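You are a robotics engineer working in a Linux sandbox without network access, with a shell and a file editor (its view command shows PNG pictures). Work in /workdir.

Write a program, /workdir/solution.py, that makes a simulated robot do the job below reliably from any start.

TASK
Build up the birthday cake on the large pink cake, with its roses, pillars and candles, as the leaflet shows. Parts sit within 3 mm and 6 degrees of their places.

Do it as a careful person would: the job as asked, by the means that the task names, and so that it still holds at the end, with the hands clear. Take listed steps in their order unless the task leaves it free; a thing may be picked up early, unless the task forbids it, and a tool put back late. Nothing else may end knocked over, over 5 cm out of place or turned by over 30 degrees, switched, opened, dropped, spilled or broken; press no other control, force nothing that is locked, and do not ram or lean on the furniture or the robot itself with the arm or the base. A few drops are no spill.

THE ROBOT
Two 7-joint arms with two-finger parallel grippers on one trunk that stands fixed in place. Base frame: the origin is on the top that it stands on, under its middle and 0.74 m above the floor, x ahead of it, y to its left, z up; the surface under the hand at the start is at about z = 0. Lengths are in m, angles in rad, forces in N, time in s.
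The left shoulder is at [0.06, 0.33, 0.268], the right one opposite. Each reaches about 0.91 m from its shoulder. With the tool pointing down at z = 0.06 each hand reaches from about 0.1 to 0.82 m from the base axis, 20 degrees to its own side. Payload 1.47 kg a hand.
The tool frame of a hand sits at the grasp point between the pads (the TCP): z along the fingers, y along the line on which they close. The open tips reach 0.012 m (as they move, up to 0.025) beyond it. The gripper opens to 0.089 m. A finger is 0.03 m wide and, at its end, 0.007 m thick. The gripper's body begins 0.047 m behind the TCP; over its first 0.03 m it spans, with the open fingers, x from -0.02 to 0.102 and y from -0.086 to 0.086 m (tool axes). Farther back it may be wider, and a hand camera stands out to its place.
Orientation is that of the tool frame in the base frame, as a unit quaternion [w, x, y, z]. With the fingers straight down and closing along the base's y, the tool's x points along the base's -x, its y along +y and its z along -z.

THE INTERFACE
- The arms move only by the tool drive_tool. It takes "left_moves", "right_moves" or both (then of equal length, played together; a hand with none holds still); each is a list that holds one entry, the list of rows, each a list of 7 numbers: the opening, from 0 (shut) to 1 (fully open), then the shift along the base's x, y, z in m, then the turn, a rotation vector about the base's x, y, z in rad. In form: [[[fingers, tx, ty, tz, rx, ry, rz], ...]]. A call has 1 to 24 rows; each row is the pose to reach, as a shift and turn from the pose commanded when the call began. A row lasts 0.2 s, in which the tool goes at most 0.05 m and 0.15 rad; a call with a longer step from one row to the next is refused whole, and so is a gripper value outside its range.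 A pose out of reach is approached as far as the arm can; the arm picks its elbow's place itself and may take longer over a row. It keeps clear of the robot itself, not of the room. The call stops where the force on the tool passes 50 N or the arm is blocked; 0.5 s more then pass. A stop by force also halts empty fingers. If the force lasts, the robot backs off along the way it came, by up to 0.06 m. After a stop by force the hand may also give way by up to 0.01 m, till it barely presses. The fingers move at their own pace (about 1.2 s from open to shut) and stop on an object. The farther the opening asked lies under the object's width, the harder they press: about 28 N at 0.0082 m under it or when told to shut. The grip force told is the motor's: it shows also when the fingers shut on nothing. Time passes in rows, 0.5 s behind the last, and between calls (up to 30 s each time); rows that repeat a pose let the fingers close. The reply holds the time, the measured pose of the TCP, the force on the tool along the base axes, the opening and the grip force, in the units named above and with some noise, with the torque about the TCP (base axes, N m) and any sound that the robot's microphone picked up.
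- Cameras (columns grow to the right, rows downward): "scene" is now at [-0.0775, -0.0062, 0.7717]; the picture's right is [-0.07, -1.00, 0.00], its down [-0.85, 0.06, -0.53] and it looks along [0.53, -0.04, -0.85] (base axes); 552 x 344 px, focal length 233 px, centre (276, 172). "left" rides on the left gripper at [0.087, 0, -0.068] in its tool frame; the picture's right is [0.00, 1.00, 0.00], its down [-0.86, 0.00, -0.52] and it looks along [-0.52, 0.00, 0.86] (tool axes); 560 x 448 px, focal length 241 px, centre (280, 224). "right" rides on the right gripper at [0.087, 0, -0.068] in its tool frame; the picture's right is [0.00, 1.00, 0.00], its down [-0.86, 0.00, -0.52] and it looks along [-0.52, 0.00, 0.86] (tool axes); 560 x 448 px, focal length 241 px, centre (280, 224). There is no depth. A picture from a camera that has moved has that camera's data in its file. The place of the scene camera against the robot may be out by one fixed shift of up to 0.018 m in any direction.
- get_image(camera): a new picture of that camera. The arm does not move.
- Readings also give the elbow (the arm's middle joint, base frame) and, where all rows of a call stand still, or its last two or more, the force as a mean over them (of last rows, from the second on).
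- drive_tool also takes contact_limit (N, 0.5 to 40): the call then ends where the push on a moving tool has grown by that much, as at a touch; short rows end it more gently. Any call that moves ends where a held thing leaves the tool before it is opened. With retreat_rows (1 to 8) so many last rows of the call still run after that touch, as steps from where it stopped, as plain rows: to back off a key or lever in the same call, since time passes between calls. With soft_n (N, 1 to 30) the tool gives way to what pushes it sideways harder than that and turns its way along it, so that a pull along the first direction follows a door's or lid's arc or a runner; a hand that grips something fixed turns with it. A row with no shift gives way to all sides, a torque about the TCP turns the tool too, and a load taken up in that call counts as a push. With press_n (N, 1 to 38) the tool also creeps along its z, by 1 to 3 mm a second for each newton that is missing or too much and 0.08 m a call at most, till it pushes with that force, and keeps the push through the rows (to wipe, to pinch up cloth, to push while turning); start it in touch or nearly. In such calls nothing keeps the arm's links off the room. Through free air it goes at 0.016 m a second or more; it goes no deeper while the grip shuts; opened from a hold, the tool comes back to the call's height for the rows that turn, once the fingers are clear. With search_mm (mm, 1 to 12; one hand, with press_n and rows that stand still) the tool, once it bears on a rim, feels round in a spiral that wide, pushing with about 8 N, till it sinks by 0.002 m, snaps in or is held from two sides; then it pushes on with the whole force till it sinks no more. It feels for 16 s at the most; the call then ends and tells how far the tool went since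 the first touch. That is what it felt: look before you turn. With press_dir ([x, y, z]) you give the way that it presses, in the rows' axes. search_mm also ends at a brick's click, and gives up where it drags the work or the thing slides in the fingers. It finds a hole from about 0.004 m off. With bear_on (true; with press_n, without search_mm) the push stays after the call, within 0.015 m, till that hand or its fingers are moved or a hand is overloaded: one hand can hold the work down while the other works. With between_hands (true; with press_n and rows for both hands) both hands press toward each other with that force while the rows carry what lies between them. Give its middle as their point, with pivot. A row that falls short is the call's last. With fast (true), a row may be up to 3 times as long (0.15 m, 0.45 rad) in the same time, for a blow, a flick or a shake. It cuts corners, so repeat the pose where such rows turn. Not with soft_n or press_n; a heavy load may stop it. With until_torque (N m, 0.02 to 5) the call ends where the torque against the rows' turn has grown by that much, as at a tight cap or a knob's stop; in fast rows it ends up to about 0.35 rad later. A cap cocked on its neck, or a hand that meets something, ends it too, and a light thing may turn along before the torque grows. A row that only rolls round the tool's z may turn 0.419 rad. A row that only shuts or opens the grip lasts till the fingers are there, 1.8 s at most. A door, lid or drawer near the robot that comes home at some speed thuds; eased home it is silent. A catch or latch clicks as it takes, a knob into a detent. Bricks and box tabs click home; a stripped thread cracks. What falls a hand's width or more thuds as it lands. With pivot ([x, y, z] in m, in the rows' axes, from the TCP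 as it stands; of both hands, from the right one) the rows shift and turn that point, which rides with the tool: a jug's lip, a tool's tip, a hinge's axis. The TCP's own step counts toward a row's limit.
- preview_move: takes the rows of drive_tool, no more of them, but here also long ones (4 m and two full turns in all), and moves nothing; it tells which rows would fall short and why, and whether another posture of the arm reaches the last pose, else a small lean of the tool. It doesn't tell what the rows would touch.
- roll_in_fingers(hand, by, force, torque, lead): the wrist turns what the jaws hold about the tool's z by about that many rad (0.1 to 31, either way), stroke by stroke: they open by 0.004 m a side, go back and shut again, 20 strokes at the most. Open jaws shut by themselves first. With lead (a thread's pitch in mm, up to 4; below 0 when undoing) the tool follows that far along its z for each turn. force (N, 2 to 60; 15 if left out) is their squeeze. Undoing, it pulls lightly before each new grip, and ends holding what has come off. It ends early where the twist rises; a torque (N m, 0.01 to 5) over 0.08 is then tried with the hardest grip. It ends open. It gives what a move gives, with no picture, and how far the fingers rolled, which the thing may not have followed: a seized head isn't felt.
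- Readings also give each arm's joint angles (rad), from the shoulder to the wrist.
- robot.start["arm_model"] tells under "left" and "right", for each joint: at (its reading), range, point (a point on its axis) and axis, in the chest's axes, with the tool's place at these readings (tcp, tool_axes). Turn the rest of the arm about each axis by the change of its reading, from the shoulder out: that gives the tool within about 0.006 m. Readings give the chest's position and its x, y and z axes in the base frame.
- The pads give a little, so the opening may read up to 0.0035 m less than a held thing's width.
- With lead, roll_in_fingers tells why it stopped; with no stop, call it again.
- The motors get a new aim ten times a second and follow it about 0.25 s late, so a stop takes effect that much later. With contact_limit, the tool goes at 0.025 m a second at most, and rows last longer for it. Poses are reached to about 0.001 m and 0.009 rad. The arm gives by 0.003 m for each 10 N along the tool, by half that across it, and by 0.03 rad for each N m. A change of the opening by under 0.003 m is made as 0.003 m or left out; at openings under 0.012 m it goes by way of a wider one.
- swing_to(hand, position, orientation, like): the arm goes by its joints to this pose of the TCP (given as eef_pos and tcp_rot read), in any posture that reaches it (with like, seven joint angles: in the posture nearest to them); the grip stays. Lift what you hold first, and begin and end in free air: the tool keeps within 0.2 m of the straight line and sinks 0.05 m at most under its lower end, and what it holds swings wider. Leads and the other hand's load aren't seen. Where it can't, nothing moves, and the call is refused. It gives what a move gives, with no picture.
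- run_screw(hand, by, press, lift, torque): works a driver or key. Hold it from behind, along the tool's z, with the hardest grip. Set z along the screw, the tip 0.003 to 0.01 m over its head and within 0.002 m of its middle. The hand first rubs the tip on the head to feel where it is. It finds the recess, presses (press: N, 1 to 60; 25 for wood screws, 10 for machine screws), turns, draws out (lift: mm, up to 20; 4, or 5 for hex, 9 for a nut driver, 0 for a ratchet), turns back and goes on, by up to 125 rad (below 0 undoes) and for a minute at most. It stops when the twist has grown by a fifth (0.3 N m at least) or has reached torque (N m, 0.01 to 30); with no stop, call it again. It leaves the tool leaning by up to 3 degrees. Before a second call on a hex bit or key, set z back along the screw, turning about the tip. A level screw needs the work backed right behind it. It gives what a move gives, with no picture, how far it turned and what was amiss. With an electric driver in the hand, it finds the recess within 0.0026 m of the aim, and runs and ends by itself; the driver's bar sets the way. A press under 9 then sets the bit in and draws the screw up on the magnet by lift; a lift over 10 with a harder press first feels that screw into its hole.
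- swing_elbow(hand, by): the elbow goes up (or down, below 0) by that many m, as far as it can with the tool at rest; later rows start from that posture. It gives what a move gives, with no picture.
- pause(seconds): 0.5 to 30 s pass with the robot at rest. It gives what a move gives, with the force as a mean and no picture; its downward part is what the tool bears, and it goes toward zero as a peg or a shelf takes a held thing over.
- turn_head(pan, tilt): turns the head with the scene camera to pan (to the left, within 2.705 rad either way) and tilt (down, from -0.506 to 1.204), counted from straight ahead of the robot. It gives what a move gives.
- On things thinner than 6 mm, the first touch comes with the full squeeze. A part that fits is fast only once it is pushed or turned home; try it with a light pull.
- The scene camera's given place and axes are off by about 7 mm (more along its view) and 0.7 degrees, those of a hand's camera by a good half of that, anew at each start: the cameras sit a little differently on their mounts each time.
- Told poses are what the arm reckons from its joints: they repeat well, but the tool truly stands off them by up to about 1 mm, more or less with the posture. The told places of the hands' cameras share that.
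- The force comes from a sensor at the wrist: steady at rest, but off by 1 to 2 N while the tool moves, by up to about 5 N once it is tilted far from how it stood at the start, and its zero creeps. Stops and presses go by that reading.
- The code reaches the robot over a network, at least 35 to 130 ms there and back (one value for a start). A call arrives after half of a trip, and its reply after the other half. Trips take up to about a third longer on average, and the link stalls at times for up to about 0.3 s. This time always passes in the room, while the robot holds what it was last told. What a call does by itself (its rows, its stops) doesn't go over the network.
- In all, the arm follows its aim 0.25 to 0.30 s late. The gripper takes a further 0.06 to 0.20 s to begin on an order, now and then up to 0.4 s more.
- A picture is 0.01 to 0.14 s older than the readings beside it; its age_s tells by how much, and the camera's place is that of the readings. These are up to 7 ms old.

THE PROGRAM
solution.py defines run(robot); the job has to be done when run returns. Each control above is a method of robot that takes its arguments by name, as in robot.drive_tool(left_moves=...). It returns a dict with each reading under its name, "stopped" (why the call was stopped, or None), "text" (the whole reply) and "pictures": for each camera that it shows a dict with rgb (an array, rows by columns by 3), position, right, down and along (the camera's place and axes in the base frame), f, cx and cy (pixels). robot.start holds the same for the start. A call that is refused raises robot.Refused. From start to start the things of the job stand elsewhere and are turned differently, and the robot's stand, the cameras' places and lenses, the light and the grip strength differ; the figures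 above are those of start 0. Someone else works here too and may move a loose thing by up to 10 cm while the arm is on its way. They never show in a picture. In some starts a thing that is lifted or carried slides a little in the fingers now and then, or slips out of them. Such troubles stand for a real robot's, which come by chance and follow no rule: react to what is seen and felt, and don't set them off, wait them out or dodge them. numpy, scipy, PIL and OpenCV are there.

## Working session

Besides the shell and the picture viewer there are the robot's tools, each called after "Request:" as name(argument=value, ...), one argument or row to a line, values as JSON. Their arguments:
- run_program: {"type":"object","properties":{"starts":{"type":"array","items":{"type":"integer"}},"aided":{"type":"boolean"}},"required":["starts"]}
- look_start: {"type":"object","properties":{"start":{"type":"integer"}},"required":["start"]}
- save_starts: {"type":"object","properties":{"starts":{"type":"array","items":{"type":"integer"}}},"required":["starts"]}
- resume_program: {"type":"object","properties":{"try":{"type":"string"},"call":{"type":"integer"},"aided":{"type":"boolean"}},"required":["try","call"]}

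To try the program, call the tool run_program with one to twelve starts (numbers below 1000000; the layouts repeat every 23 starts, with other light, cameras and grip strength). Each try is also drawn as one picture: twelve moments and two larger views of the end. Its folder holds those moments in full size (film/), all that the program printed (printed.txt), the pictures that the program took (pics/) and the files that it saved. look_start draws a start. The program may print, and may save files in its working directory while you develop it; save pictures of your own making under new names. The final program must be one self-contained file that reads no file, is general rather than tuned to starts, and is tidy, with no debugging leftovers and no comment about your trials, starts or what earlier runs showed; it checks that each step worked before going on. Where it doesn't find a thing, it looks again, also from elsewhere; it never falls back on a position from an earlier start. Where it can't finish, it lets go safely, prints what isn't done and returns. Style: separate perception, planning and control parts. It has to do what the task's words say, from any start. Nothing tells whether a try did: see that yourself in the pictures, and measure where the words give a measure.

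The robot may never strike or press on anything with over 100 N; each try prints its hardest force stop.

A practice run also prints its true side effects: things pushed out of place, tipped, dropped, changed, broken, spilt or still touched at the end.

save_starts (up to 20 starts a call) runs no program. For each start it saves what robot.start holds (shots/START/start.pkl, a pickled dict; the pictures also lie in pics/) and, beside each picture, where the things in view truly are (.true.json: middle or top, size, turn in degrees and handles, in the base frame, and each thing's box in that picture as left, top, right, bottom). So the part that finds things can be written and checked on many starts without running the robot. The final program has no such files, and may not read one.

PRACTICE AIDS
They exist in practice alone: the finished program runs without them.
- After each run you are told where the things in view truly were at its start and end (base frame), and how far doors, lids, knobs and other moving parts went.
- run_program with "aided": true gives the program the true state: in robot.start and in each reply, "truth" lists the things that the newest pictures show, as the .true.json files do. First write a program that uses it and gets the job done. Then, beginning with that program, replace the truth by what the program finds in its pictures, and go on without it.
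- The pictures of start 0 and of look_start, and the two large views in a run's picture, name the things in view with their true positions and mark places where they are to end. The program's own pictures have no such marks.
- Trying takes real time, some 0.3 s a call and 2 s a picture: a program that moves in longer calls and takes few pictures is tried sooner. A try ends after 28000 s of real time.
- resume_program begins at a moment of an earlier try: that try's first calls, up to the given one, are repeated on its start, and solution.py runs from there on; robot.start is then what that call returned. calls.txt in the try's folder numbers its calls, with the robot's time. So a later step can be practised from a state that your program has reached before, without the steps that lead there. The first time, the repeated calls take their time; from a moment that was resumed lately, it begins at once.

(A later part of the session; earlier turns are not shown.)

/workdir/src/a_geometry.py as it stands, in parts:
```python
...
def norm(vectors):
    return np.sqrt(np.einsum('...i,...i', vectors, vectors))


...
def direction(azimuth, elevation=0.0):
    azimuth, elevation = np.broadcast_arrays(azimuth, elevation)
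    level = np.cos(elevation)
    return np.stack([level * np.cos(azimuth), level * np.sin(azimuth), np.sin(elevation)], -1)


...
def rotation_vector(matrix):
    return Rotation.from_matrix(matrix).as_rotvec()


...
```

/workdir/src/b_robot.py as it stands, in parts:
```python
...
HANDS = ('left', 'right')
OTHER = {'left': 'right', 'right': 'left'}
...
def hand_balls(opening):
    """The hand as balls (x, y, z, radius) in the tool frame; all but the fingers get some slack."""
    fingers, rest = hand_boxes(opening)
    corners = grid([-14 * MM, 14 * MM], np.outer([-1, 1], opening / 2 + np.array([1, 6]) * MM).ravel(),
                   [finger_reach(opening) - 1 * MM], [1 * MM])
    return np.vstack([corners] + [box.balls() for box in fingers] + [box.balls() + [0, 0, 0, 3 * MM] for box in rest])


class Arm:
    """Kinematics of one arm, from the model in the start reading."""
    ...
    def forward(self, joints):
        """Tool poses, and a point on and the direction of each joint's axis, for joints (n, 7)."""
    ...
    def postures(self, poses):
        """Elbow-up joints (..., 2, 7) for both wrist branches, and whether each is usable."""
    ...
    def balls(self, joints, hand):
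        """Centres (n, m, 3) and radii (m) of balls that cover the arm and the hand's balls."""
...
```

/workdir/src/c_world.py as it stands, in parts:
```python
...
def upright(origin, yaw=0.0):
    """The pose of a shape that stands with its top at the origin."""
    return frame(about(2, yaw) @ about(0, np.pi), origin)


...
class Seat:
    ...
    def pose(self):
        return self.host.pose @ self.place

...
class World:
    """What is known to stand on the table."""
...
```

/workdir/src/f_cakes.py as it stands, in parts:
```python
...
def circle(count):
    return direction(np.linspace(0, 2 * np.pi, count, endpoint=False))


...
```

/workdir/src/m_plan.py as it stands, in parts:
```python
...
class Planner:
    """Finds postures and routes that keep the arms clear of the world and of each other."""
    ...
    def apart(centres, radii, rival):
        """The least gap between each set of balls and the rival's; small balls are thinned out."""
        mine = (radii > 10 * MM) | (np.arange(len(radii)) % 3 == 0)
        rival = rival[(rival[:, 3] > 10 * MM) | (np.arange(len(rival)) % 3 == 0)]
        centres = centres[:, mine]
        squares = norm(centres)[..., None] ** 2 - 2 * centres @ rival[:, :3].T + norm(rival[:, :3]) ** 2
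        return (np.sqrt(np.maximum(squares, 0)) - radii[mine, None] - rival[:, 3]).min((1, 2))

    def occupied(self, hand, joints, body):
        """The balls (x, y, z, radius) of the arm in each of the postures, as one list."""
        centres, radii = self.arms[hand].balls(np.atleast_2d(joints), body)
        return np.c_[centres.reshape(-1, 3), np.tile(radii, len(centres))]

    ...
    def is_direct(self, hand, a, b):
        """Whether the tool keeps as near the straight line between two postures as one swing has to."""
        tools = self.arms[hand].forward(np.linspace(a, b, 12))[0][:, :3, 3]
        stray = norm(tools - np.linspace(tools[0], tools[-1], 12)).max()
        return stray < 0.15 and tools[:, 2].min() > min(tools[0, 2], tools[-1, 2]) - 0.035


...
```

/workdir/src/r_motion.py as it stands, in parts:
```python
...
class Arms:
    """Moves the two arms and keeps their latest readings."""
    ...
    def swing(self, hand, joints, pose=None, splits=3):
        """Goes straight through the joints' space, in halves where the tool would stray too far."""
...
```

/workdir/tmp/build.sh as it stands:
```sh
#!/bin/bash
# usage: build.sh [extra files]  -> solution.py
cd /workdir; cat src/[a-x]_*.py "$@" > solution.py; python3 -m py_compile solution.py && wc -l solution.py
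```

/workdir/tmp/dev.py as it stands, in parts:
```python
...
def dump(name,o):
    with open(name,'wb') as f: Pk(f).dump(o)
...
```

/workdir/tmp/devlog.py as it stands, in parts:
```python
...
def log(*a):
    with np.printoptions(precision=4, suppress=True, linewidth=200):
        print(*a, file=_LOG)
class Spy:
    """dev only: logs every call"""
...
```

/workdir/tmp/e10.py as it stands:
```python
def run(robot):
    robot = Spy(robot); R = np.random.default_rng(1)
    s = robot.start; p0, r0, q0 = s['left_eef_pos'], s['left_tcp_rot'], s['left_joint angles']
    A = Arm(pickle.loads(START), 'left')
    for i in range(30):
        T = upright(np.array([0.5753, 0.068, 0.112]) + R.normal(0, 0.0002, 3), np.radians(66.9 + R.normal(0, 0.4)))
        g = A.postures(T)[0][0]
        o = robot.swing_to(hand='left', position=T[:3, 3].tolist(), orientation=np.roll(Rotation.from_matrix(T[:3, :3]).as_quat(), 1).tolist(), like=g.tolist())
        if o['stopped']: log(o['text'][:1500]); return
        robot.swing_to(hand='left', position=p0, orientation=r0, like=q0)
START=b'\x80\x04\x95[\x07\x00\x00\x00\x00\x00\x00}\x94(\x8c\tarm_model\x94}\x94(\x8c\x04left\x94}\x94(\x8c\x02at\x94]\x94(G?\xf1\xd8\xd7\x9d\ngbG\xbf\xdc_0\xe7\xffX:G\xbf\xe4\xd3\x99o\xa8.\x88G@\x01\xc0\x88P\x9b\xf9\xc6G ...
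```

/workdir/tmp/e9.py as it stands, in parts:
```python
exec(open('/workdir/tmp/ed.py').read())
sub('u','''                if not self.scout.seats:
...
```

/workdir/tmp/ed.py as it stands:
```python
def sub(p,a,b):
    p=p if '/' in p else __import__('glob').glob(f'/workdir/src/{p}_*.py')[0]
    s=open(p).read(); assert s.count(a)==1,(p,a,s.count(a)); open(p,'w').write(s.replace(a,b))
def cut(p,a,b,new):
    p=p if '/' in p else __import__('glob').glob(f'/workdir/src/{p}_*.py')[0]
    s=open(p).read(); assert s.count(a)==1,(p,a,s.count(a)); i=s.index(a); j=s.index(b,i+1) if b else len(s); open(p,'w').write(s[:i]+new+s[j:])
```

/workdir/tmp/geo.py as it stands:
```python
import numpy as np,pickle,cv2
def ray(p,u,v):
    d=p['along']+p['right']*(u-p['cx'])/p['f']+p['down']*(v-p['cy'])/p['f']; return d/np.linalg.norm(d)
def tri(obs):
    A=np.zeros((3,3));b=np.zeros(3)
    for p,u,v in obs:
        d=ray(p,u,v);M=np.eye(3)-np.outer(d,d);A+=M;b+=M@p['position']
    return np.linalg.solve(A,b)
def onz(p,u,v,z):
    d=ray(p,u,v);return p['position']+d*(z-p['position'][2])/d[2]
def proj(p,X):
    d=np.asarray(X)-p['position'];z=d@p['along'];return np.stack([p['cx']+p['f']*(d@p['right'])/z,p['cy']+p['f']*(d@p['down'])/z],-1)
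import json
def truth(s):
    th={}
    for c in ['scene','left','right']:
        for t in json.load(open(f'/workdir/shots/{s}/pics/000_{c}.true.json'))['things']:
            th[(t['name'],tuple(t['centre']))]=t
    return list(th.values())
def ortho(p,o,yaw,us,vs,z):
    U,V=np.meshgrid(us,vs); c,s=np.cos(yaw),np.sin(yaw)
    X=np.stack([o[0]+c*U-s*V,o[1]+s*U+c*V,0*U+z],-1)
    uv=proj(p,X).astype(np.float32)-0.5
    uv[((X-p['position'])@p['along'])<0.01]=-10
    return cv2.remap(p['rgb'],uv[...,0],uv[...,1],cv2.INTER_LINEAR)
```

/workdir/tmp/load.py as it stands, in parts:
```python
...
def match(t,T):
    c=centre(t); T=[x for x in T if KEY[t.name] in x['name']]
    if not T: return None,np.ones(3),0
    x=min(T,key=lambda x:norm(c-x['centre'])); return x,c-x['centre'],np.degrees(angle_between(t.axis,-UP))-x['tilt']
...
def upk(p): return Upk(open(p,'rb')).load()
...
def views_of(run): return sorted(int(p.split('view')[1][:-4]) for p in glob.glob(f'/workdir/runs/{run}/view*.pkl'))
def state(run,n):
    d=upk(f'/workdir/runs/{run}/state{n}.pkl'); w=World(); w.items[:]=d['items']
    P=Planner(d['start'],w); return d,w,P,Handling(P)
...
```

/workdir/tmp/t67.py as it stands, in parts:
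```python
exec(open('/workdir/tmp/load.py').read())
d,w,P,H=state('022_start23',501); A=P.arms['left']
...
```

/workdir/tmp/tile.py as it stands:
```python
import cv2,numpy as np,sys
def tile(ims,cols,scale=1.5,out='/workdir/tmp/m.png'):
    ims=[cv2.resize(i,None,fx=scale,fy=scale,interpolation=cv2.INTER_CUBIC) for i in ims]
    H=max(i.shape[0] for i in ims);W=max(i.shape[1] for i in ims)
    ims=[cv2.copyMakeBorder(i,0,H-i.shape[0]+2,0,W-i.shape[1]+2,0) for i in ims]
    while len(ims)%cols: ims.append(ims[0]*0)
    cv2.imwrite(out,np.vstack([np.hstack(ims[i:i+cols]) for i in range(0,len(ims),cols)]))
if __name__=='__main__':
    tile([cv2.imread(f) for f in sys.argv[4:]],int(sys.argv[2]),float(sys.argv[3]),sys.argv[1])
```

View /workdir/runs/025_start23/film.png

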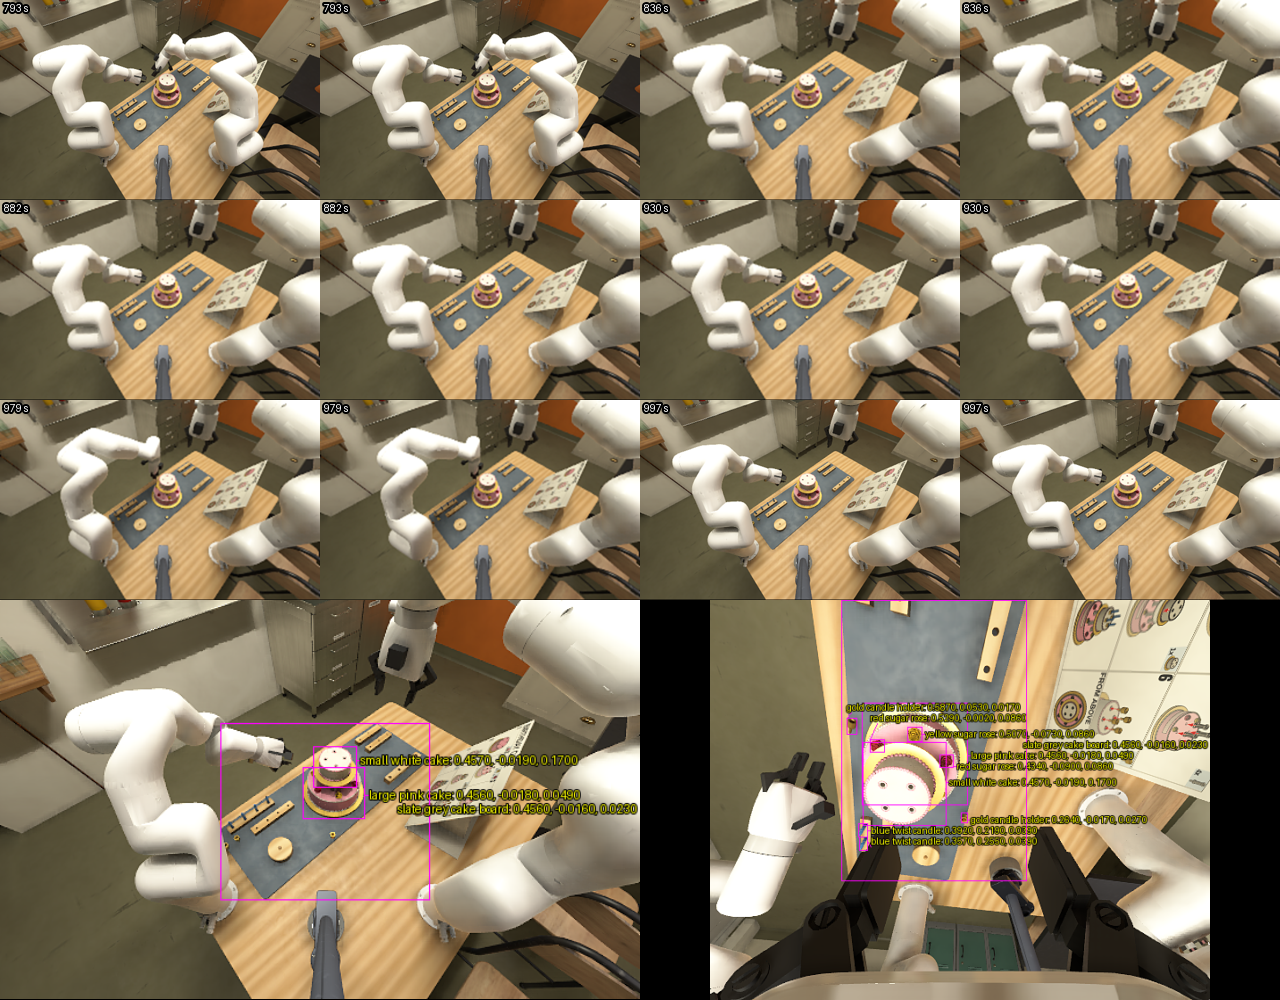

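```bash
cd /workdir && cat > tmp/t68.py <<'EOF'
exec(open('/workdir/tmp/load.py').read())
import re
rows=[]
for f in sorted(glob.glob('/workdir/runs/02[12]_start*/log.txt')):
    run=f.split('/')[-2]
    try: d,w,P,H=state(run,min(int(p.split('state')[1][:-4]) for p in glob.glob(f'/workdir/runs/{run}/state[0-9]*.pkl')))
    except Exception as e: continue
    q={h:np.array(d['start'][h+'_joint angles']) for h in HANDS}; tp=0; wd={h:0.088 for h in HANDS}
    extra=0
    for l in open(f):
        m=re.match(r'   #(\d+) (\w+) rt=\d+ cpu=([\d.]+) t=([\w.]+)',l)
        if not m: continue
        if m.group(4)=='None': extra+=float(m.group(3))+0.1; continue
        t=float(m.group(4)); dt=t-tp-min(float(m.group(3)),30)-extra; tp=t; cpu=float(m.group(3))+extra; extra=0
        for h,qq in re.findall(r'(left|right) (?:err|n)=.*? q=(\[.*?\])',l):
            qq=np.array(eval(qq))
            if m.group(2)=='swing_to' and 'STOPPED' not in l and cpu<0.8:
                T=P.arms[h].forward(np.linspace(q[h],qq,20))[0]
                rows.append((run[9:],int(m.group(1)),h,dt,q[h].copy(),qq,norm(np.diff(T[:,:3,3],axis=0)).sum(),norm(rotation_vector(T[1:,:3,:3]@np.swapaxes(T[:-1,:3,:3],1,2))).sum(),norm(T[:,:3,3]-np.linspace(T[0,:3,3],T[-1,:3,3],20)).max()))
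            q[h]=qq
pickle.dump(rows,open('/workdir/tmp/sw.pkl','wb')); print(len(rows))
EOF
OMP_NUM_THREADS=1 python tmp/t68.py; cat > tmp/t69.py <<'EOF'
import pickle,numpy as np,cv2
np.set_printoptions(precision=2,suppress=True,linewidth=170)
R=pickle.load(open('/workdir/tmp/sw.pkl','rb'))
dt=np.array([r[3] for r in R]); A=np.array([r[4] for r in R]); B=np.array([r[5] for r in R]); L=np.array([r[6] for r in R]); Rot=np.array([r[7] for r in R]); S=np.array([r[8] for r in R])
D=np.abs(B-A); cross=A[:,5]*B[:,5]<0
ims=[]
for x,s in ((D.max(1),110),(L,500),(Rot,110)):
    im=np.full((500,520,3),255,np.uint8)
    for xi,y,c in zip(x,dt,cross): cv2.circle(im,(int(xi*s),int(500-y*60)),1,(0,0,255) if c else (0,0,0),-1)
    ims.append(im)
cv2.imwrite('/workdir/tmp/m.png',np.hstack(ims)); print(cross.mean())
EOF
python tmp/t69.py
```

```text
Traceback (most recent call last):
  File "/workdir/tmp/t68.py", line 8, in <module>
    q={h:np.array(d['start'][h+'_joint angles']) for h in HANDS}; tp=0; wd={h:0.088 for h in HANDS}
                  ~~~~~~~~~~^^^^^^^^^^^^^^^^^^^
KeyError: 'left_joint angles'
Traceback (most recent call last):
  File "/workdir/tmp/t69.py", line 3, in <module>
    R=pickle.load(open('/workdir/tmp/sw.pkl','rb'))
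                  ~~~~^^^^^^^^^^^^^^^^^^^^^^^^^^^^
FileNotFoundError: [Errno 2] No such file or directory: '/workdir/tmp/sw.pkl'
```

View /workdir/tmp/m.png

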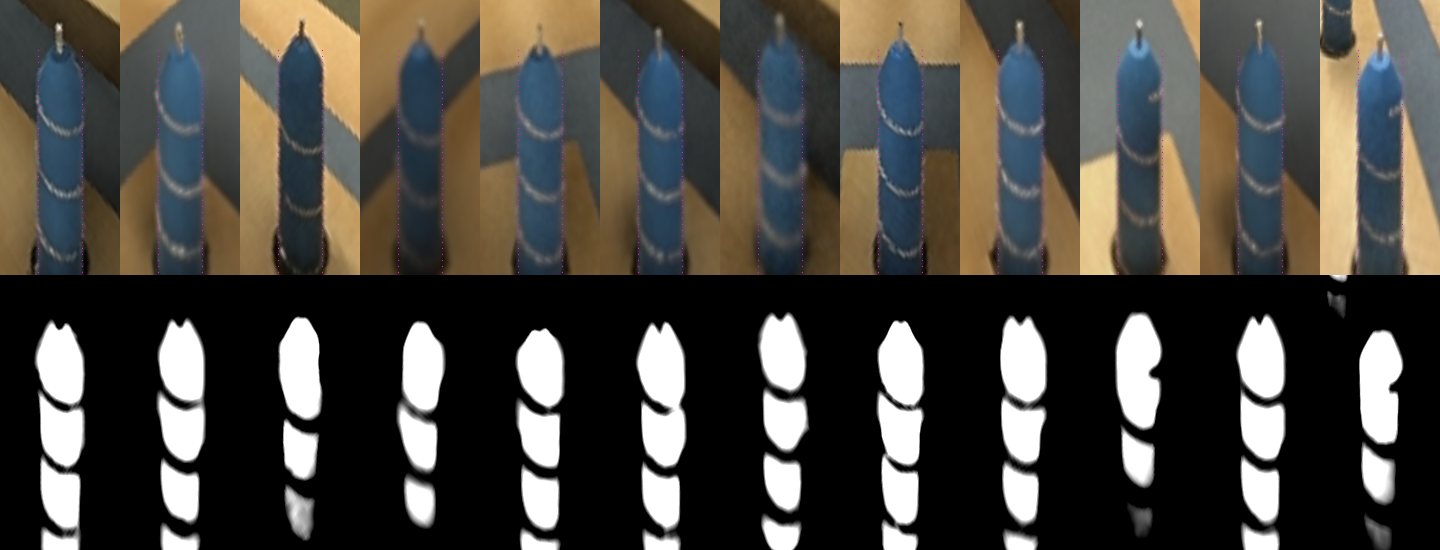

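```bash
cd /workdir && sed -i "s/q={h:np.array(d\['start'\]\[h+'_joint angles'\]) for h in HANDS}/q={h:np.array(d['start']['arm_model'][h]['at']) for h in HANDS}/" tmp/t68.py && OMP_NUM_THREADS=1 python tmp/t68.py && python tmp/t69.py
```

```text
2484
0.061191626409017714
```

View /workdir/tmp/m.png

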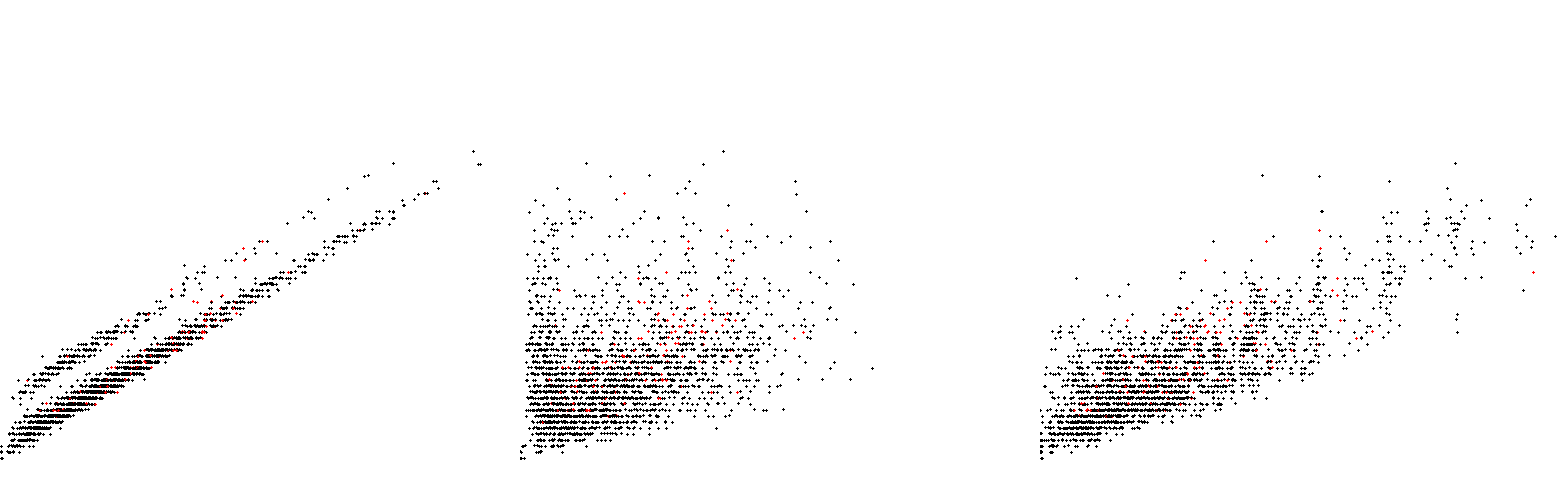

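```bash
cd /workdir && cat > tmp/t69.py <<'EOF'
import pickle,numpy as np,cv2
np.set_printoptions(precision=2,suppress=True,linewidth=170)
R=pickle.load(open('/workdir/tmp/sw.pkl','rb'))
dt=np.array([r[3] for r in R]); A=np.array([r[4] for r in R]); B=np.array([r[5] for r in R]); L=np.array([r[6] for r in R]); Rot=np.array([r[7] for r in R]); S=np.array([r[8] for r in R])
D=np.abs(B-A); x=D.max(1); run=np.array([r[0] for r in R])
ok=np.ones(len(x),bool); res=dt-1.17*x-0.75
for _ in range(6):
    ok=np.abs(res-np.median(res))<0.3; c=np.polyfit(x[ok],dt[ok],1); res=dt-np.polyval(c,x)
    for r in set(run): res[run==r]-=np.median(res[(run==r)&ok])
print(c); print(np.histogram(res,np.arange(-.45,1.6,.1))[0])
for lo,hi in ((0,.02),(.02,.05),(.05,.08),(.08,.11),(.11,.13),(.13,.2)):
    k=(S>=lo)&(S<hi); print('stray',lo,k.sum(),np.histogram(res[k],[-1,.25,.35,.55,1.1,9])[0])
q6=np.minimum(A[:,5],B[:,5]); cross=A[:,5]*B[:,5]<0
for name,k in (('cross',cross),('neg',(q6<0)&~cross),('pos',q6>0)): print(name,k.sum(),np.histogram(res[k],[-1,.25,.35,.55,1.1,9])[0])
for i in np.flatnonzero(((res>.33)&(res<.55))|(res>1.15)): print(R[i][:3],'%.2f'%res[i],'S%.2f'%S[i],A[i],B[i])
EOF
python tmp/t69.py
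```

```text
[1.11 0.86]
[   0    0   21  460 1096  429  133   23    3    2    9  100  160   45    1    1    1    0    0    0]
stray 0 1409 [1251   11    1  146    0]
stray 0.02 727 [588   9   0 129   1]
stray 0.05 231 [204   0   2  25   0]
stray 0.08 59 [51  1  0  7  0]
stray 0.11 36 [28  1  1  6  0]
stray 0.13 22 [17  1  1  3  0]
cross 152 [135   2   3  12   0]
neg 119 [112   1   0   6   0]
pos 2211 [1891   20    2  297    1]
('25', 355, 'left') 1.24 S0.04 [ 0.67  0.23  0.08  2.2  -0.03  0.71 -2.14] [ 0.24  0.1  -0.04  2.    1.21  1.19 -0.46]
('29', 364, 'right') 0.52 S0.06 [ 0.29  0.17  0.07  2.06  0.03  1.35 -1.66] [0.39 0.84 0.04 1.44 1.62 1.48 0.85]
('30', 321, 'right') 0.33 S0.02 [-0.21  0.7   0.    1.49  0.    0.94  0.02] [-0.06  0.75  0.03  1.29  0.48  1.62 -1.15]
('30', 347, 'right') 0.43 S0.11 [ 0.11  1.   -0.01  0.92 -0.38  1.26 -0.84] [-0.34  0.75  0.03  1.86 -1.22 -0.52  0.96]
('32', 880, 'right') 0.38 S0.02 [-0.27  0.74 -0.01  0.94  0.29  1.36  0.03] [ 0.28  0.71  0.04  1.04 -0.07  1.2  -0.01]
('36', 576, 'right') 0.40 S0.14 [ 0.19 -0.44  0.    2.17  0.01  1.4   0.99] [ 0.02 -0.31 -0.02  2.91 -1.01 -0.62 -0.65]
('41', 810, 'right') 0.46 S0.08 [ 0.38 -0.28 -0.07  1.98  0.11  1.16  0.24] [ 0.22 -0.08  0.19  2.63 -0.41 -0.53 -1.52]
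```

```bash
cd /workdir && sed -i 's/rows.append((run\[9:\],int(m.group(1)),h,dt,q\[h\].copy(),qq,/rows.append((run[9:],int(m.group(1)),h,dt,q[h].copy(),qq,/; s/20)).max()))/20)).max(),q[OTHER[h]].copy()))/' tmp/t68.py && OMP_NUM_THREADS=1 python tmp/t68.py && cat > tmp/t70.py <<'EOF'
exec(open('/workdir/tmp/load.py').read())
exec(open('/workdir/tmp/t69.py').read().split("print(c)")[0])
d,w,P,H=state('022_start23',501); b=hand_balls(0.05)
def feats(h,a,z,o):
    Q=np.linspace(a,z,16); c,r=P.arms[h].balls(Q,b); n=len(Arm.BALL_RADII)
    fore=(norm(c[:,n:,None]-c[:,None,10:15])-r[n:,None]-r[10:15])
    cam=b[:,0]>0.06
    riv=P.occupied(OTHER[h],o,b)
    T=P.arms[h].forward(Q)[0][:,:3,3]
    return fore[:,cam].min(), P.apart(c,r,riv).min(), P.apart(c[:,n:],r[n:],P.arms[h].column).min(), min(T[0,2],T[-1,2])-T[:,2].min()
q0=np.array([-0.106, 0.607, 0.024, 2.091, -1.536, -0.602, -0.379])
print('test',np.round(feats('left',q0,np.array([0.47, 0.48, 0, 1.74, 0, 0.92, 1.64]),np.array([0.44, -0.04, -0.04, 1.54, -0.0, 1.65, 1.0])),3))
q6=np.minimum(A[:,5],B[:,5]); cross=A[:,5]*B[:,5]<0
F=np.array([feats(r[2],r[4],r[5],r[9]) for r in R])
odd=((res>.33)&(res<.58))|(res>1.15)
for i in np.flatnonzero(odd): print(R[i][:3],'%.2f'%res[i],'S%.2f'%S[i],np.round(F[i],3),[int((F[:,k]<F[i,k]).sum()) for k in range(3)], 'L%.2f'%L[i])
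print(np.percentile(F,[0,1,5,20,50],axis=0))
k=np.argsort(-S)[:40]
for i in k: print('%.3f:%.2f%s'%(S[i],res[i],'x' if cross[i] else ''),end=' ')
EOF
OMP_NUM_THREADS=1 python tmp/t70.py
```

```text
2484
test [0.13 0.14 0.26 0.  ]
('25', 355, 'left') 1.24 S0.04 [0.12 0.11 0.31 0.  ] [510, 1153, 1568] L0.26
('26', 366, 'right') 0.56 S0.04 [0.12 0.07 0.22 0.  ] [563, 760, 1018] L0.19
('29', 364, 'right') 0.52 S0.06 [0.12 0.02 0.23 0.01] [591, 180, 1068] L0.39
('30', 321, 'right') 0.33 S0.02 [0.13 0.39 0.41 0.  ] [1126, 2462, 2231] L0.25
('30', 347, 'right') 0.43 S0.11 [0.13 0.22 0.32 0.01] [951, 1879, 1703] L0.24
('32', 880, 'right') 0.38 S0.02 [0.16 0.28 0.51 0.  ] [2334, 2121, 2473] L0.33
('36', 110, 'right') 0.57 S0.04 [0.05 0.   0.18 0.  ] [2, 6, 825] L0.19
('36', 576, 'right') 0.40 S0.14 [0.13 0.02 0.07 0.  ] [888, 211, 249] L0.33
('41', 810, 'right') 0.46 S0.08 [0.12 0.   0.17 0.  ] [522, 15, 760] L0.24
[[ 0.05 -0.01 -0.01  0.  ]
 [ 0.09  0.01  0.02  0.  ]
 [ 0.11  0.02  0.05  0.  ]
 [ 0.12  0.04  0.12  0.  ]
 [ 0.13  0.12  0.26  0.  ]]
0.150:0.96x 0.150:-0.08x 0.149:-0.05x 0.148:0.05x 0.147:0.76x 0.146:0.13x 0.146:-0.04x 0.145:0.01x 0.145:0.25x 0.140:0.11 0.139:0.40x 0.139:0.17x 0.136:0.08x 0.134:0.00x 0.134:-0.00 0.133:-0.08x 0.133:0.03x 0.133:0.01 0.133:0.81 0.131:0.09 0.131:0.07x 0.130:0.02x 0.130:0.82x 0.129:0.05x 0.126:-0.03x 0.126:0.11 0.125:0.16x 0.124:-0.02 0.124:0.06 0.123:-0.08x 0.123:0.73 0.123:0.01x 0.123:0.22 0.123:0.00x 0.123:0.05 0.122:-0.07x 0.122:0.16x 0.122:0.28 0.122:0.78 0.121:0.04 
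```

```bash
cd /workdir && ls runs/023_start23/film runs/024_start23/film runs/025_start23/film | tr '\n' ' '; cat runs/023_start23/calls.txt | tr '\n' ';'; cat >> tmp/t70.py <<'EOF'
print()
def seg(h,a,z):
    T=P.arms[h].forward(np.linspace(a,z,20))[0][:,:3,3]; u=T[-1]-T[0]
    s=np.clip((T-T[0])@u/(u@u+1e-9),0,1); return norm(T-T[0]-s[:,None]*u).max(), norm(u)
print('test',seg('left',q0,np.array([0.47, 0.48, 0, 1.74, 0, 0.92, 1.64])))
G=np.array([seg(r[2],r[4],r[5]) for r in R])
for i in np.argsort(-G[:,0])[:30]: print('%.3f/%.2f:%.2f%s'%(*G[i],res[i],'x' if cross[i] else ''),end=' ')
EOF
OMP_NUM_THREADS=1 python tmp/t70.py | tail -2
```

```text
runs/023_start23/film: 00_0s.png 01_0s.png 02_6s.png 03_6s.png 04_12s.png 05_12s.png 06_22s.png 07_22s.png 08_27s.png 09_27s.png 10_29s.png 11_29s.png  runs/024_start23/film: 00_0s.png 01_27s.png 02_53s.png 03_131s.png 04_163s.png 05_205s.png 06_258s.png 07_320s.png 08_395s.png 09_545s.png 10_674s.png 11_800s.png  runs/025_start23/film: 00_793s.png 01_793s.png 02_836s.png 03_836s.png 04_882s.png 05_882s.png 06_930s.png 07_930s.png 08_979s.png 09_979s.png 10_997s.png 11_997s.png 1 4.7 s swing_to;2 6.3 s drive_tool;3 10.8 s swing_to;4 11.9 s swing_to;5 15.6 s swing_to;6 16.6 s swing_to;7 21.9 s swing_to;8 23.9 s swing_to;9 27.1 s swing_to;10 28.5 s swing_to;test (np.float64(0.12252137568930116), np.float64(0.11157914595287177))
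0.148/0.26:0.96x 0.148/0.25:-0.08x 0.144/0.45:0.01x 0.142/0.26:-0.05x 0.136/0.15:0.40x 0.133/0.20:0.05x 0.132/0.56:0.81 0.130/0.20:0.25x 0.130/0.19:0.82x 0.127/0.55:-0.00 0.126/0.28:0.08x 0.126/0.64:0.09 0.125/0.19:0.02x 0.125/0.18:-0.04x 0.123/0.29:0.76x 0.123/0.55:0.11 0.122/0.51:0.11 0.121/0.47:0.16x 0.119/0.61:0.04 0.118/0.51:0.02 0.118/0.50:0.06 0.117/0.51:0.01 0.117/0.55:0.28 0.117/0.51:0.20 0.116/0.10:0.17x 0.115/0.04:0.00x 0.115/0.20:0.00x 0.114/0.54:0.90 0.114/0.18:0.07x 0.114/0.48:0.08 
```

```bash
cd /workdir && python - <<'EOF'
exec(open('/workdir/tmp/ed.py').read())
sub('m','''"""Whether the tool keeps as near the straight line between two postures as one swing has to."""''','''"""Whether the tool keeps so near the straight line between two postures that the robot takes no way of its own."""''')
sub('m',"stray < 0.15 and tools[:, 2].min() > min(tools[0, 2], tools[-1, 2]) - 0.035","stray < 0.06 and tools[:, 2].min() > min(tools[0, 2], tools[-1, 2]) - 0.025")
s=open('/workdir/tmp/e10.py').read(); st=s[s.index('START='):]
open('/workdir/tmp/e10.py','w').write('''
def run(robot):
    robot = Spy(robot); R = np.random.default_rng(1)
    s = robot.start; q0 = np.array(s['left_joint angles'])
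    P = Planner(pickle.loads(START), World()); arms = Arms(robot, P); A = P.arms['left']; T0 = arms.pose('left')
    for i in range(40):
        T = upright(np.array([0.5753, 0.068, 0.112]) + R.normal(0, 0.0002, 3), np.radians(66.9 + R.normal(0, 0.4)))
        arms.swing('left', A.postures(T)[0][0], T)
        arms.swing('left', q0, T0)
'''+st)
EOF
bash tmp/build.sh tmp/devlog.py tmp/e10.py
```

```text
2817 solution.py
```

Request:
resume_program(
  try="022_start23",
  call=510,
  aided=false,
)

```text
start 23: the program ran to its end; ended at 1134 s after 160 calls; force stops 0; side effects: none; picture: runs/026_start23/film.png
truly, at the start (base frame, m): large pink cake middle [0.456, -0.016, 0.049], turned 134.0 degrees; spiked cake pillar middle [0.681, -0.339, 0.021], turned 29.0 degrees; spiked cake pillar middle [0.679, -0.394, 0.036], turned 171.0 degrees; spiked cake pillar middle [0.6, -0.216, 0.021], turned -135.0 degrees; spiked cake pillar middle [0.489, -0.196, 0.021], turned -62.0 degrees; red sugar rose middle [0.602, 0.039, 0.029], turned -90.0 degrees; yellow sugar rose middle [0.756, -0.119, 0.029], turned -81.0 degrees; red sugar rose middle [0.691, -0.298, 0.029], turned -112.0 degrees; yellow sugar rose middle [0.753, -0.299, 0.029], turned -87.0 degrees; red sugar rose middle [0.42, -0.187, 0.029], turned -119.0 degrees; yellow sugar rose middle [0.82, -0.173, 0.019], turned 124.0 degrees; separator plate middle [0.662, -0.074, 0.03], turned 43.0 degrees; small white cake middle [0.213, 0.153, 0.066], turned 134.0 degrees; gold candle holder middle [0.575, 0.068, 0.027], turned 122.0 degrees; blue twist candle middle [0.392, 0.219, 0.039], turned 134.0 degrees; gold candle holder middle [0.264, -0.017, 0.027], turned -87.0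 degrees
truly, at the end (base frame, m): large pink cake middle [0.456, -0.016, 0.049], turned 134.0 degrees; red sugar rose middle [0.529, 0.002, 0.086], turned -143.0 degrees; red sugar rose middle [0.435, -0.089, 0.086], turned -18.0 degrees; yellow sugar rose middle [0.508, -0.07, 0.086], turned 88.0 degrees; small white cake middle [0.457, -0.016, 0.17], turned 133.0 degrees; gold candle holder middle [0.575, 0.068, 0.027], turned 122.0 degrees; blue twist candle middle [0.392, 0.219, 0.039], turned 134.0 degrees; gold candle holder middle [0.264, -0.017, 0.027], turned -87.0 degrees; blue twist candle middle [0.357, 0.255, 0.039], turned 134.0 degrees; slate grey cake board middle [0.456, -0.016, 0.023], turned 134.0 degrees
```

```bash
cd /workdir && cat tmp/t52.py; OMP_NUM_THREADS=1 python tmp/t52.py 022; cat src/t_bear.py src/o_cradle.py
```

```text
exec(open('/workdir/tmp/load.py').read())
import os
for run in sorted(os.path.basename(p) for p in glob.glob(f'/workdir/runs/{sys.argv[1]}_*')):
    L={}
    for n in views_of(run)[::-1][:60]:
        for t in upk(f'/workdir/runs/{run}/view{n}.pkl').truth or []:
            for k in ('large pink','separator','small white'):
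                if k in t['name'] and 'pillar' not in t['name']: L.setdefault(k,t)
        if len(L)==3: break
    if len(L)<3: print(run,list(L)); continue
    c={k:np.array(t['centre']) for k,t in L.items()}
    print(run,'plate-big',np.round((c['separator']-c['large pink'])[:2]*1000,1),'small-plate',np.round((c['small white']-c['separator'])*1000,1),{k:(t.get('yaw'),t.get('turn'),t.get('tilt')) for k,t in L.items()}.values())
print(L['small white'])
022_start23 plate-big [ 0. -1.] small-plate [ 0.  0. 22.] dict_values([(134.0, None, 0), (-138.0, None, 0), (133.0, None, 0)])
022_start24 plate-big [1. 0.] small-plate [ 0. -1. 22.] dict_values([(134.0, None, 0), (-136.0, None, 0), (132.0, None, 0)])
022_start25 plate-big [-1.  0.] small-plate [ 0.  1. 22.] dict_values([(0.0, None, 0), (90.0, None, 0), (90.0, None, 0)])
022_start26 plate-big [-1.  0.] small-plate [ 0.  0. 22.] dict_values([(135.0, None, 0), (-136.0, None, 0), (134.0, None, 0)])
022_start29 plate-big [0. 1.] small-plate [ 0.  1. 22.] dict_values([(3.0, None, 0), (93.0, None, 0), (93.0, None, 0)])
022_start30 plate-big [1. 1.] small-plate [ 0.  0. 22.] dict_values([(136.0, None, 0), (-136.0, None, 0), (137.0, None, 0)])
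022_start32 plate-big [1. 1.] small-plate [ 0.  0. 22.] dict_values([(135.0, None, 0), (46.0, None, 0), (134.0, None, 0)])
022_start34 plate-big [ 0. -1.] small-plate [ 0.  1. 22.] dict_values([(90.0, None, 0), (-180.0, None, 0), (91.0, None, 0)])
022_start35 plate-big [ 0. -1.] small-plate [ 1.  0. 22.] dict_values([(135.0, None, 0), (-135.0, None, 0), (137.0, None, 0)])
022_start36 plate-big [0. 0.] small-plate [-1.  0. 22.] dict_values([(132.0, None, 0), (-138.0, None, 0), (131.0, None, 0)])
022_start39 plate-big [0. 1.] small-plate [ 1.  0. 22.] dict_values([(135.0, None, 0), (-136.0, None, 0), (137.0, None, 0)])
022_start41 plate-big [-1.  0.] small-plate [ 0.  0. 22.] dict_values([(43.0, None, 0), (134.0, None, 0), (132.0, None, 0)])
{'name': 'small white cake', 'centre': [0.499, 0.04, 0.17], 'size': [0.144, 0.144, 0.055], 'yaw': 132.0, 'tilt': 0, 'foot_top_z': [0.142, 0.197]}
# ======================================================================================
# Control: the small cake
# ======================================================================================

LEAST_WEIGHT = 1.7


class Bearer:
    """Carries the small cake on the fingers of both hands, which touch nothing but its board."""

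    def __init__(self, arms, cake, plan):
        self.arms, self.cake, self.way, self.moves = arms, cake, plan.way, plan.moves
        self.holds, self.tare = {}, 0.0

    def mount(self):
        """Brings the cake onto the spike, or else back to where it stood; tells whether it got there.

        The cake slowly creeps in the fingers, so it is carried briskly.
        """
        self.approach()
        self.slip_under()
        lifted, aloft = raised(self.way[:1], [14 * MM, (self.way[-2] - self.way[0])[2, 3]])[0]
        self.carry(lifted, 2 * MM)
        home = self.way[0]
        if self.weight() > LEAST_WEIGHT:
            self.carry(aloft)
            self.carry(self.way[-2])
            if self.thread():
                home = self.way[-1]
            else:
                for pose in (self.way[-2], aloft, lifted):
                    self.carry(pose)
        self.set_down(home)
        return home[2, 3] > lifted[2, 3]

    def pose(self):
        """Where the hands bear the cake."""
        return blend(*(self.arms.pose(hand) @ hold for hand, hold in self.holds.items()), 0.5)

    def weight(self):
        self.arms.rest()
        return -sum(self.arms.force(hand)[2] for hand in HANDS) - self.tare

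    def carry(self, goal, pace=20 * MM, **options):
        for _ in range(4):
            if not (self.arms.bear(self.pose(), goal, pace, **options) and self.arms.was_false_alarm()):
                return

    def bring_to(self, height, pace, **options):
        self.carry(shifted(self.pose(), UP * (height - self.pose()[2, 3])), pace, **options)

    def approach(self):
        """Takes both hands to their places beside the cake."""
        for move in self.moves:
            self.arms.grip(move.hand, move.opening)
        for first, second in (self.moves[::-1], self.moves):
            self.arms.go(first.hand, first.tool, first.joints[0])
            with contextlib.suppress(NoWay):
                return self.arms.go(second.hand, second.tool, second.joints[0], may_shift_other=False)
        raise NoWay('no free way for both arms')

    def slip_under(self):
        """Slides the fingers down beside the cake's board, and then in under its rim."""
        tools = {move.hand: self.cake.pose @ inverse(move.hold) for move in self.moves}
        clear = {hand: outward(tool, self.cake.pose, RIM_SLACK) for hand, tool in tools.items()}
        for back, pace in ((25 * MM, 10 * MM), (0, 3 * MM)):
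            if self.arms.slide_all({hand: drawn_back(tool, back) for hand, tool in clear.items()}, pace, 2, contact_limit=5):
                self.arms.slide_all({move.hand: move.tool for move in self.moves}, 10 * MM)
                raise Setback('the fingers met something on their way under the small cake')
        self.tare = self.weight()
        sides = {hand: unit((tool - self.cake.pose)[:3, 3] * [1, 1, 0]) for hand, tool in tools.items()}
        squeezed = {hand: shifted(tools[hand], SQUEEZE * unit(sides[OTHER[hand]] - sides[hand])) for hand in HANDS}
        self.arms.slide_all(squeezed, 1 * MM, 2, contact_limit=14)
        self.holds = {hand: inverse(self.arms.pose(hand)) @ self.cake.pose for hand in HANDS}

    def thread(self):
        """Lowers the cake over the spike's tip. If the tip takes its weight, it has missed, and it tries beside that."""
        home = self.way[-1]
        tip = home[2, 3] + SMALL_CAKE.entry
        for shift in [np.zeros(3), *(3.5 * MM * circle(6))]:
            self.carry(shifted(home, shift + UP * (SMALL_CAKE.entry + 7 * MM)), 6 * MM)
            full = self.weight()
            if full < LEAST_WEIGHT:
                break
            self.bring_to(tip - 6 * MM, 1.2 * MM, contact_limit=5)
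            if self.weight() > 0.35 * full:
                return True
            self.bring_to(tip + 7 * MM, 1.5 * MM)
        return False

    def set_down(self, home):
        """Lowers the cake till it stands, and draws the fingers out from under it."""
        self.bring_to(home[2, 3] - 1 * MM, 1 * MM, contact_limit=5)
        self.cake.place(home)
        clear = {move.hand: outward(self.pose() @ inverse(move.hold), home, RIM_SLACK + 1 * MM) for move in self.moves}
        self.arms.slide_all(clear, 1 * MM, 1)
        self.arms.slide_all({hand: drawn_back(tool, STAND_OFF) for hand, tool in clear.items()}, 8 * MM)


# ======================================================================================
# Planning: carrying the small cake
# ======================================================================================

SQUEEZE, RIM_SLACK, UNDER_RIM = 7 * MM, 3 * MM, 25.5 * MM
SIDES = 72
Cradle = collections.namedtuple('Cradle', 'cost way moves')
Cradle.__doc__ = """The poses through which the small cake is carried, and each hand's move for that."""


def cradle_holds():
    """Ways to touch the cake's board with two open fingers that slant under its rim: holds, openings and costs."""
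    lean, opening, flip = grid(np.radians([24, 30, 36, 42]), np.array([55, 72, 86]) * MM, [0, np.pi]).T
    axes = about(1, np.pi + lean)
    beyond = (UNDER_RIM - 2 * PAD_HALF_WIDTH * np.sin(lean)) / np.cos(lean)
    rim = np.c_[np.sqrt(SMALL_CAKE.radius ** 2 - opening ** 2 / 4), 0 * lean, 0 * lean - SMALL_CAKE.length]
    origins = rim - axes[..., 0] * PAD_HALF_WIDTH - axes[..., 2] * (finger_reach(opening) - beyond)[:, None]
    tools = frame(axes @ about(2, flip), origins)
    return inverse(tools) @ upright((0, 0, 0)), opening, 40 * (lean - np.radians(30)) ** 2 + 0.3 * (opening < 0.07)


def widest_gap(openings, askew):
    """The widest angle between the four fingers round the rim, with the hands that far from being opposite."""
    return np.pi + abs(askew) - np.arcsin(np.array(openings) / 2 / SMALL_CAKE.radius).sum()


def outward(tools, cakes, distance):
    """The tool poses, moved level and away from the cake's axis."""
    return shifted(tools, unit((tools - cakes)[..., :3, 3] * [1, 1, 0]) * distance)


def way_between(start, goal):
    """The small cake's poses from its stand, up, across and down onto the spike."""
    height = goal[2, 3] + SMALL_CAKE.entry + UNDER_RIM + 12 * MM
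    shares = np.r_[np.zeros(4), np.linspace(0, 1, 7), 1]
    origins = start[:3, 3] + np.outer(shares, (goal - start)[:3, 3])
    origins[:-1, 2] = np.r_[np.linspace(start[2, 3], height, 5), np.full(6, height)]
    turn = wrap(azimuth_of(goal[:3, 0]) - azimuth_of(start[:3, 0]))
    return upright(origins, azimuth_of(start[:3, 0]) + shares * turn)


def bearers(handling, hand, small, way, sides, ignore):
    """For each side of the cake (a turn about its axis), the moves in which the hand can bear it along the way."""
    holds, openings, costs = cradle_holds()
    number, side = grid(range(len(holds)), range(len(sides))).T
    holds = holds[number] @ sides[side]
    tools = way @ inverse(holds)[:, None]
    clear = [outward(tools[:, end], way[end], RIM_SLACK) for end in (0, -1)]
    paths = np.concatenate([backed(clear[0], [STAND_OFF, 0]), tools[:, 1:], backed(clear[1], [0, STAND_OFF])], 1)
    reached = np.unique(handling.planner.tracks(hand, paths)[0])
    moves = collections.defaultdict(list)
    for i, joints, extra in zip(*handling.rate(hand, paths[reached], openings[number[reached]], ignore)):
        i = reached[i]
        room = handling.planner.clearance(hand, joints, hand_balls(WIDEST)[-1:], None, ignore).min()
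        if room > 0:
            cost = costs[number[i]] + extra + 2 * ramp(room, 20 * MM, 0) + handling.planner.random.normal(0, handling.whim)
            moves[side[i]].append(Move(cost, hand, holds[i], openings[number[i]], paths[i, 0], joints))
    return moves


def plan_cradle(handling, small, seat, ignore=()):
    """The cheapest way for both hands to carry the small cake to its seat, with its holes over the pillars; or None."""
    planner, plans = handling.planner, []
    for goal in seat.pose @ spins(4):
        way = way_between(small.pose, goal)
        turn = abs(wrap(azimuth_of(goal[:3, 0]) - azimuth_of(small.pose[:3, 0])))
        if turn < 1.7:
            left, right = (bearers(handling, hand, small, way, spins(SIDES), [small, *ignore]) for hand in HANDS)
            for (side, lefts), (facing, rights) in itertools.product(left.items(), right.items()):
                askew = wrap(2 * np.pi * (side - facing) / SIDES + np.pi)
                for a, b in itertools.product(lefts, rights) if abs(askew) < 0.9 else ():
                    gap = widest_gap([a.opening, b.opening], askew)
                    if gap < np.radians(156):
                        cost = a.cost + b.cost + 0.5 * turn + 4 * ramp(gap, np.radians(115), np.radians(156)) ** 2
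                        plans.append(Cradle(cost + askew ** 2, way, (a, b)))
    for plan in sorted(plans, key=lambda plan: plan.cost)[:400]:
        balls = [[planner.occupied(move.hand, joints, hand_balls(move.opening)) for joints in move.joints[1::3]]
                 for move in plan.moves]
        if all(planner.apart(a[None, :, :3], a[:, 3], b) > ROUTE_GAP for a, b in zip(*balls)):
            return plan
    return None
```

```bash
cd /workdir && cat > tmp/t71.py <<'EOF'
exec(open('/workdir/tmp/load.py').read())
import os
for run in sorted(os.path.basename(p) for p in glob.glob(f'/workdir/runs/{sys.argv[1]}_*')):
    if len(sys.argv)>2 and run[9:] not in sys.argv[2:]: continue
    L=[]
    for n in views_of(run)[::-1][:40]:
        for t in upk(f'/workdir/runs/{run}/view{n}.pkl').truth or []:
            if not any(x['name']==t['name'] and norm(np.subtract(x['centre'],t['centre']))<0.02 for x in L): L.append(t)
    big=[t for t in L if 'large pink' in t['name']][0]; c=np.array(big['centre']); yaw=np.radians(big['yaw'])
    def errs(key,z,r,n,first):
        P=np.array([t['centre'] for t in L if key in t['name'] and abs(t['centre'][2]-z)<.003 and norm(np.subtract(t['centre'],c)[:2])<r+.006]).reshape(-1,3)
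        N=c+r*direction(yaw+np.radians(first+360*np.arange(n)/n))
        return np.array([(p-N[norm((N-p)[:,:2]).argmin()])[:2] for p in P]).reshape(-1,2)*1000
    out=[run[9:]]
    for key,z,r,n,first in (('rose',.086,.075,12,0),('pillar',.101,.04,4,45),('separator',.148,0,1,0),('small white',.17,0,1,0),('holder',.196,.03,4,45),('twist',.229,.03,4,45)):
        e=errs(key,z,r,n,first); out.append(f"{key[:4]} {np.round(e.mean(0),1) if len(e) else ''} "+'/'.join('%.1f'%x for x in norm(e)) if key!='rose' else 'rose %.1f'%norm(e).max(initial=0))
    sm=[t for t in L if 'small white' in t['name']][0]
    print(' '.join(out),'dyaw',(sm['yaw']-big['yaw']+45)%90-45, 'tilts',max(t['tilt'] for t in L if t['centre'][2]>.07 and norm(np.subtract(t['centre'],c)[:2])<.1))
EOF
OMP_NUM_THREADS=1 python tmp/t71.py 022
```

```text
23 rose 1.3 pill [-0.  -0.2] 0.3/0.3/0.3/1.3 sepa [ 0. -1.] 1.0 smal [ 0. -1.] 1.0 hold [ 0.2 -1.2] 1.5/1.1/1.5/1.1 twis [ 0.5 -1.7] 1.5/2.1/1.8 dyaw -1.0 tilts 0
24 rose 1.3 pill [ 0.  -0.5] 0.3/0.3/1.3/1.1 sepa [1. 0.] 1.0 smal [ 1. -1.] 1.4 hold [ 2.  -1.2] 1.1/2.5/3.6 twis [ 3.2 -0.3] 3.6/3.0 dyaw -2.0 tilts 1
25 rose 1.0 pill [-0.3 -0.3] 0.8/0.4/0.8/0.4 sepa [-1.  0.] 1.0 smal [-1.  1.] 1.4 hold [-0.6  0.4] 0.8/1.1/0.3 twis [-1.   0.7] 1.8/1.2 dyaw 0.0 tilts 2
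26 rose 0.7 pill [-0.3  0.3] 1.0/0.0/0.0/1.0 sepa [-1.  0.] 1.0 smal [-1.  0.] 1.0 hold [-1.  0.] 1.4/1.4 twis [-1.5  0.5] 1.4/2.8 dyaw -1.0 tilts 0
29 rose 1.2 pill [0.  0.5] 0.8/0.4/1.1/0.8 sepa [0. 1.] 1.0 smal [0. 2.] 2.0 hold [-0.7  1.4] 1.1/2.0 twis [-1.1  1.7] 2.0 dyaw 0.0 tilts 1
30 rose 1.3 pill [1.  0.2] 1.7/1.2/1.1/0.3 sepa [1. 1.] 1.4 smal [1. 1.] 1.4 hold [ 1.2 -0. ] 1.8/2.5/2.1/1.1 twis [0.8 0.7] 2.5/0.5 dyaw 1.0 tilts 8
32 rose 1.5 pill [0.5 0.5] 1.4/1.0/1.0/0.0 sepa [1. 1.] 1.4 smal [1. 1.] 1.4 hold [0.5 1. ] 0.0/2.2/1.4/1.0 twis [0.3 1.3] 1.0/2.2/1.0 dyaw -1.0 tilts 0
34 rose 1.2 pill [ 0.  -0.5] 0.4/0.8/0.8/0.4 sepa [ 0. -1.] 1.0 smal [0. 0.] 0.0 hold [ 0.5 -0.5] 1.2/1.4/0.3/0.8 twis [ 0.8 -1.2] 1.4 dyaw 1.0 tilts 2
35 rose 1.0 pill [-0.  0.] 0.0/0.0/0.0/0.0 sepa [ 0. -1.] 1.0 smal [ 1. -1.] 1.4 hold [ 0.3 -1.7] 1.4/2.2/2.2 twis [-0.5 -1. ] 1.0/2.8 dyaw 2.0 tilts 5
36 rose 1.4 pill [-0.3  0. ] 0.1/0.1/1.1/0.1 sepa [0. 0.] 0.0 smal [-1.  0.] 1.0 hold [-0.5  0.3] 0.4/1.2/1.4/0.4 twis [-0.2  0.3] 0.4/0.4/1.2 dyaw -1.0 tilts 1
39 rose 1.0 pill [-0.  1.] 1.0/1.0/1.0/1.0 sepa [0. 1.] 1.0 smal [1. 1.] 1.4 hold [0.5 0.8] 1.0/0.0/2.2/2.2 twis [1.  0.8] 1.0/0.0/2.8/3.2 dyaw 2.0 tilts 5
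41 rose 1.4 pill [-0.2  0.5] 0.4/0.6/0.4/1.1 sepa [-1.  0.] 1.0 smal [-1.  0.] 1.0 hold [-0.2  0.3] 0.1/1.0/0.1/1.0 twis [0.3 0.7] 1.4/1.0/0.1 dyaw -1.0 tilts 1
```

```bash
cd /workdir && cat > tmp/t72.py <<'EOF'
exec(open('/workdir/tmp/load.py').read())
import os
for run in sorted(os.path.basename(p) for p in glob.glob(f'/workdir/runs/{sys.argv[1]}_*')):
    out=collections.defaultdict(list)
    for n in views_of(run):
        if n<100: continue
        T=upk(f'/workdir/runs/{run}/view{n}.pkl').truth or []
        for t in T:
            z={'rose':.086,'pillar':.101,'separ':.148,'small white':.17,'holder':.196,'twist':.229}
            k=[k for k in z if k in t['name']]
            if k and abs(t['centre'][2]-z[k[0]])<0.004 and t['tilt']>=2: out[(k[0],tuple(np.round(t['centre'][:2],2)))].append((n,t['tilt']))
    print(run[9:],views_of(run)[-1],' '.join(f"{k[0]}:{v[0][0]}-{v[-1][0]}:{max(x[1] for x in v)}/{v[-1][1]}" for k,v in out.items() if len(v)>0))
EOF
OMP_NUM_THREADS=1 python tmp/t72.py 022
```

```text
23 843 
24 828 
25 878 
26 834 
29 889 
30 855 
32 1742 
34 857 
35 922 
36 863 
39 902 
41 948 
```

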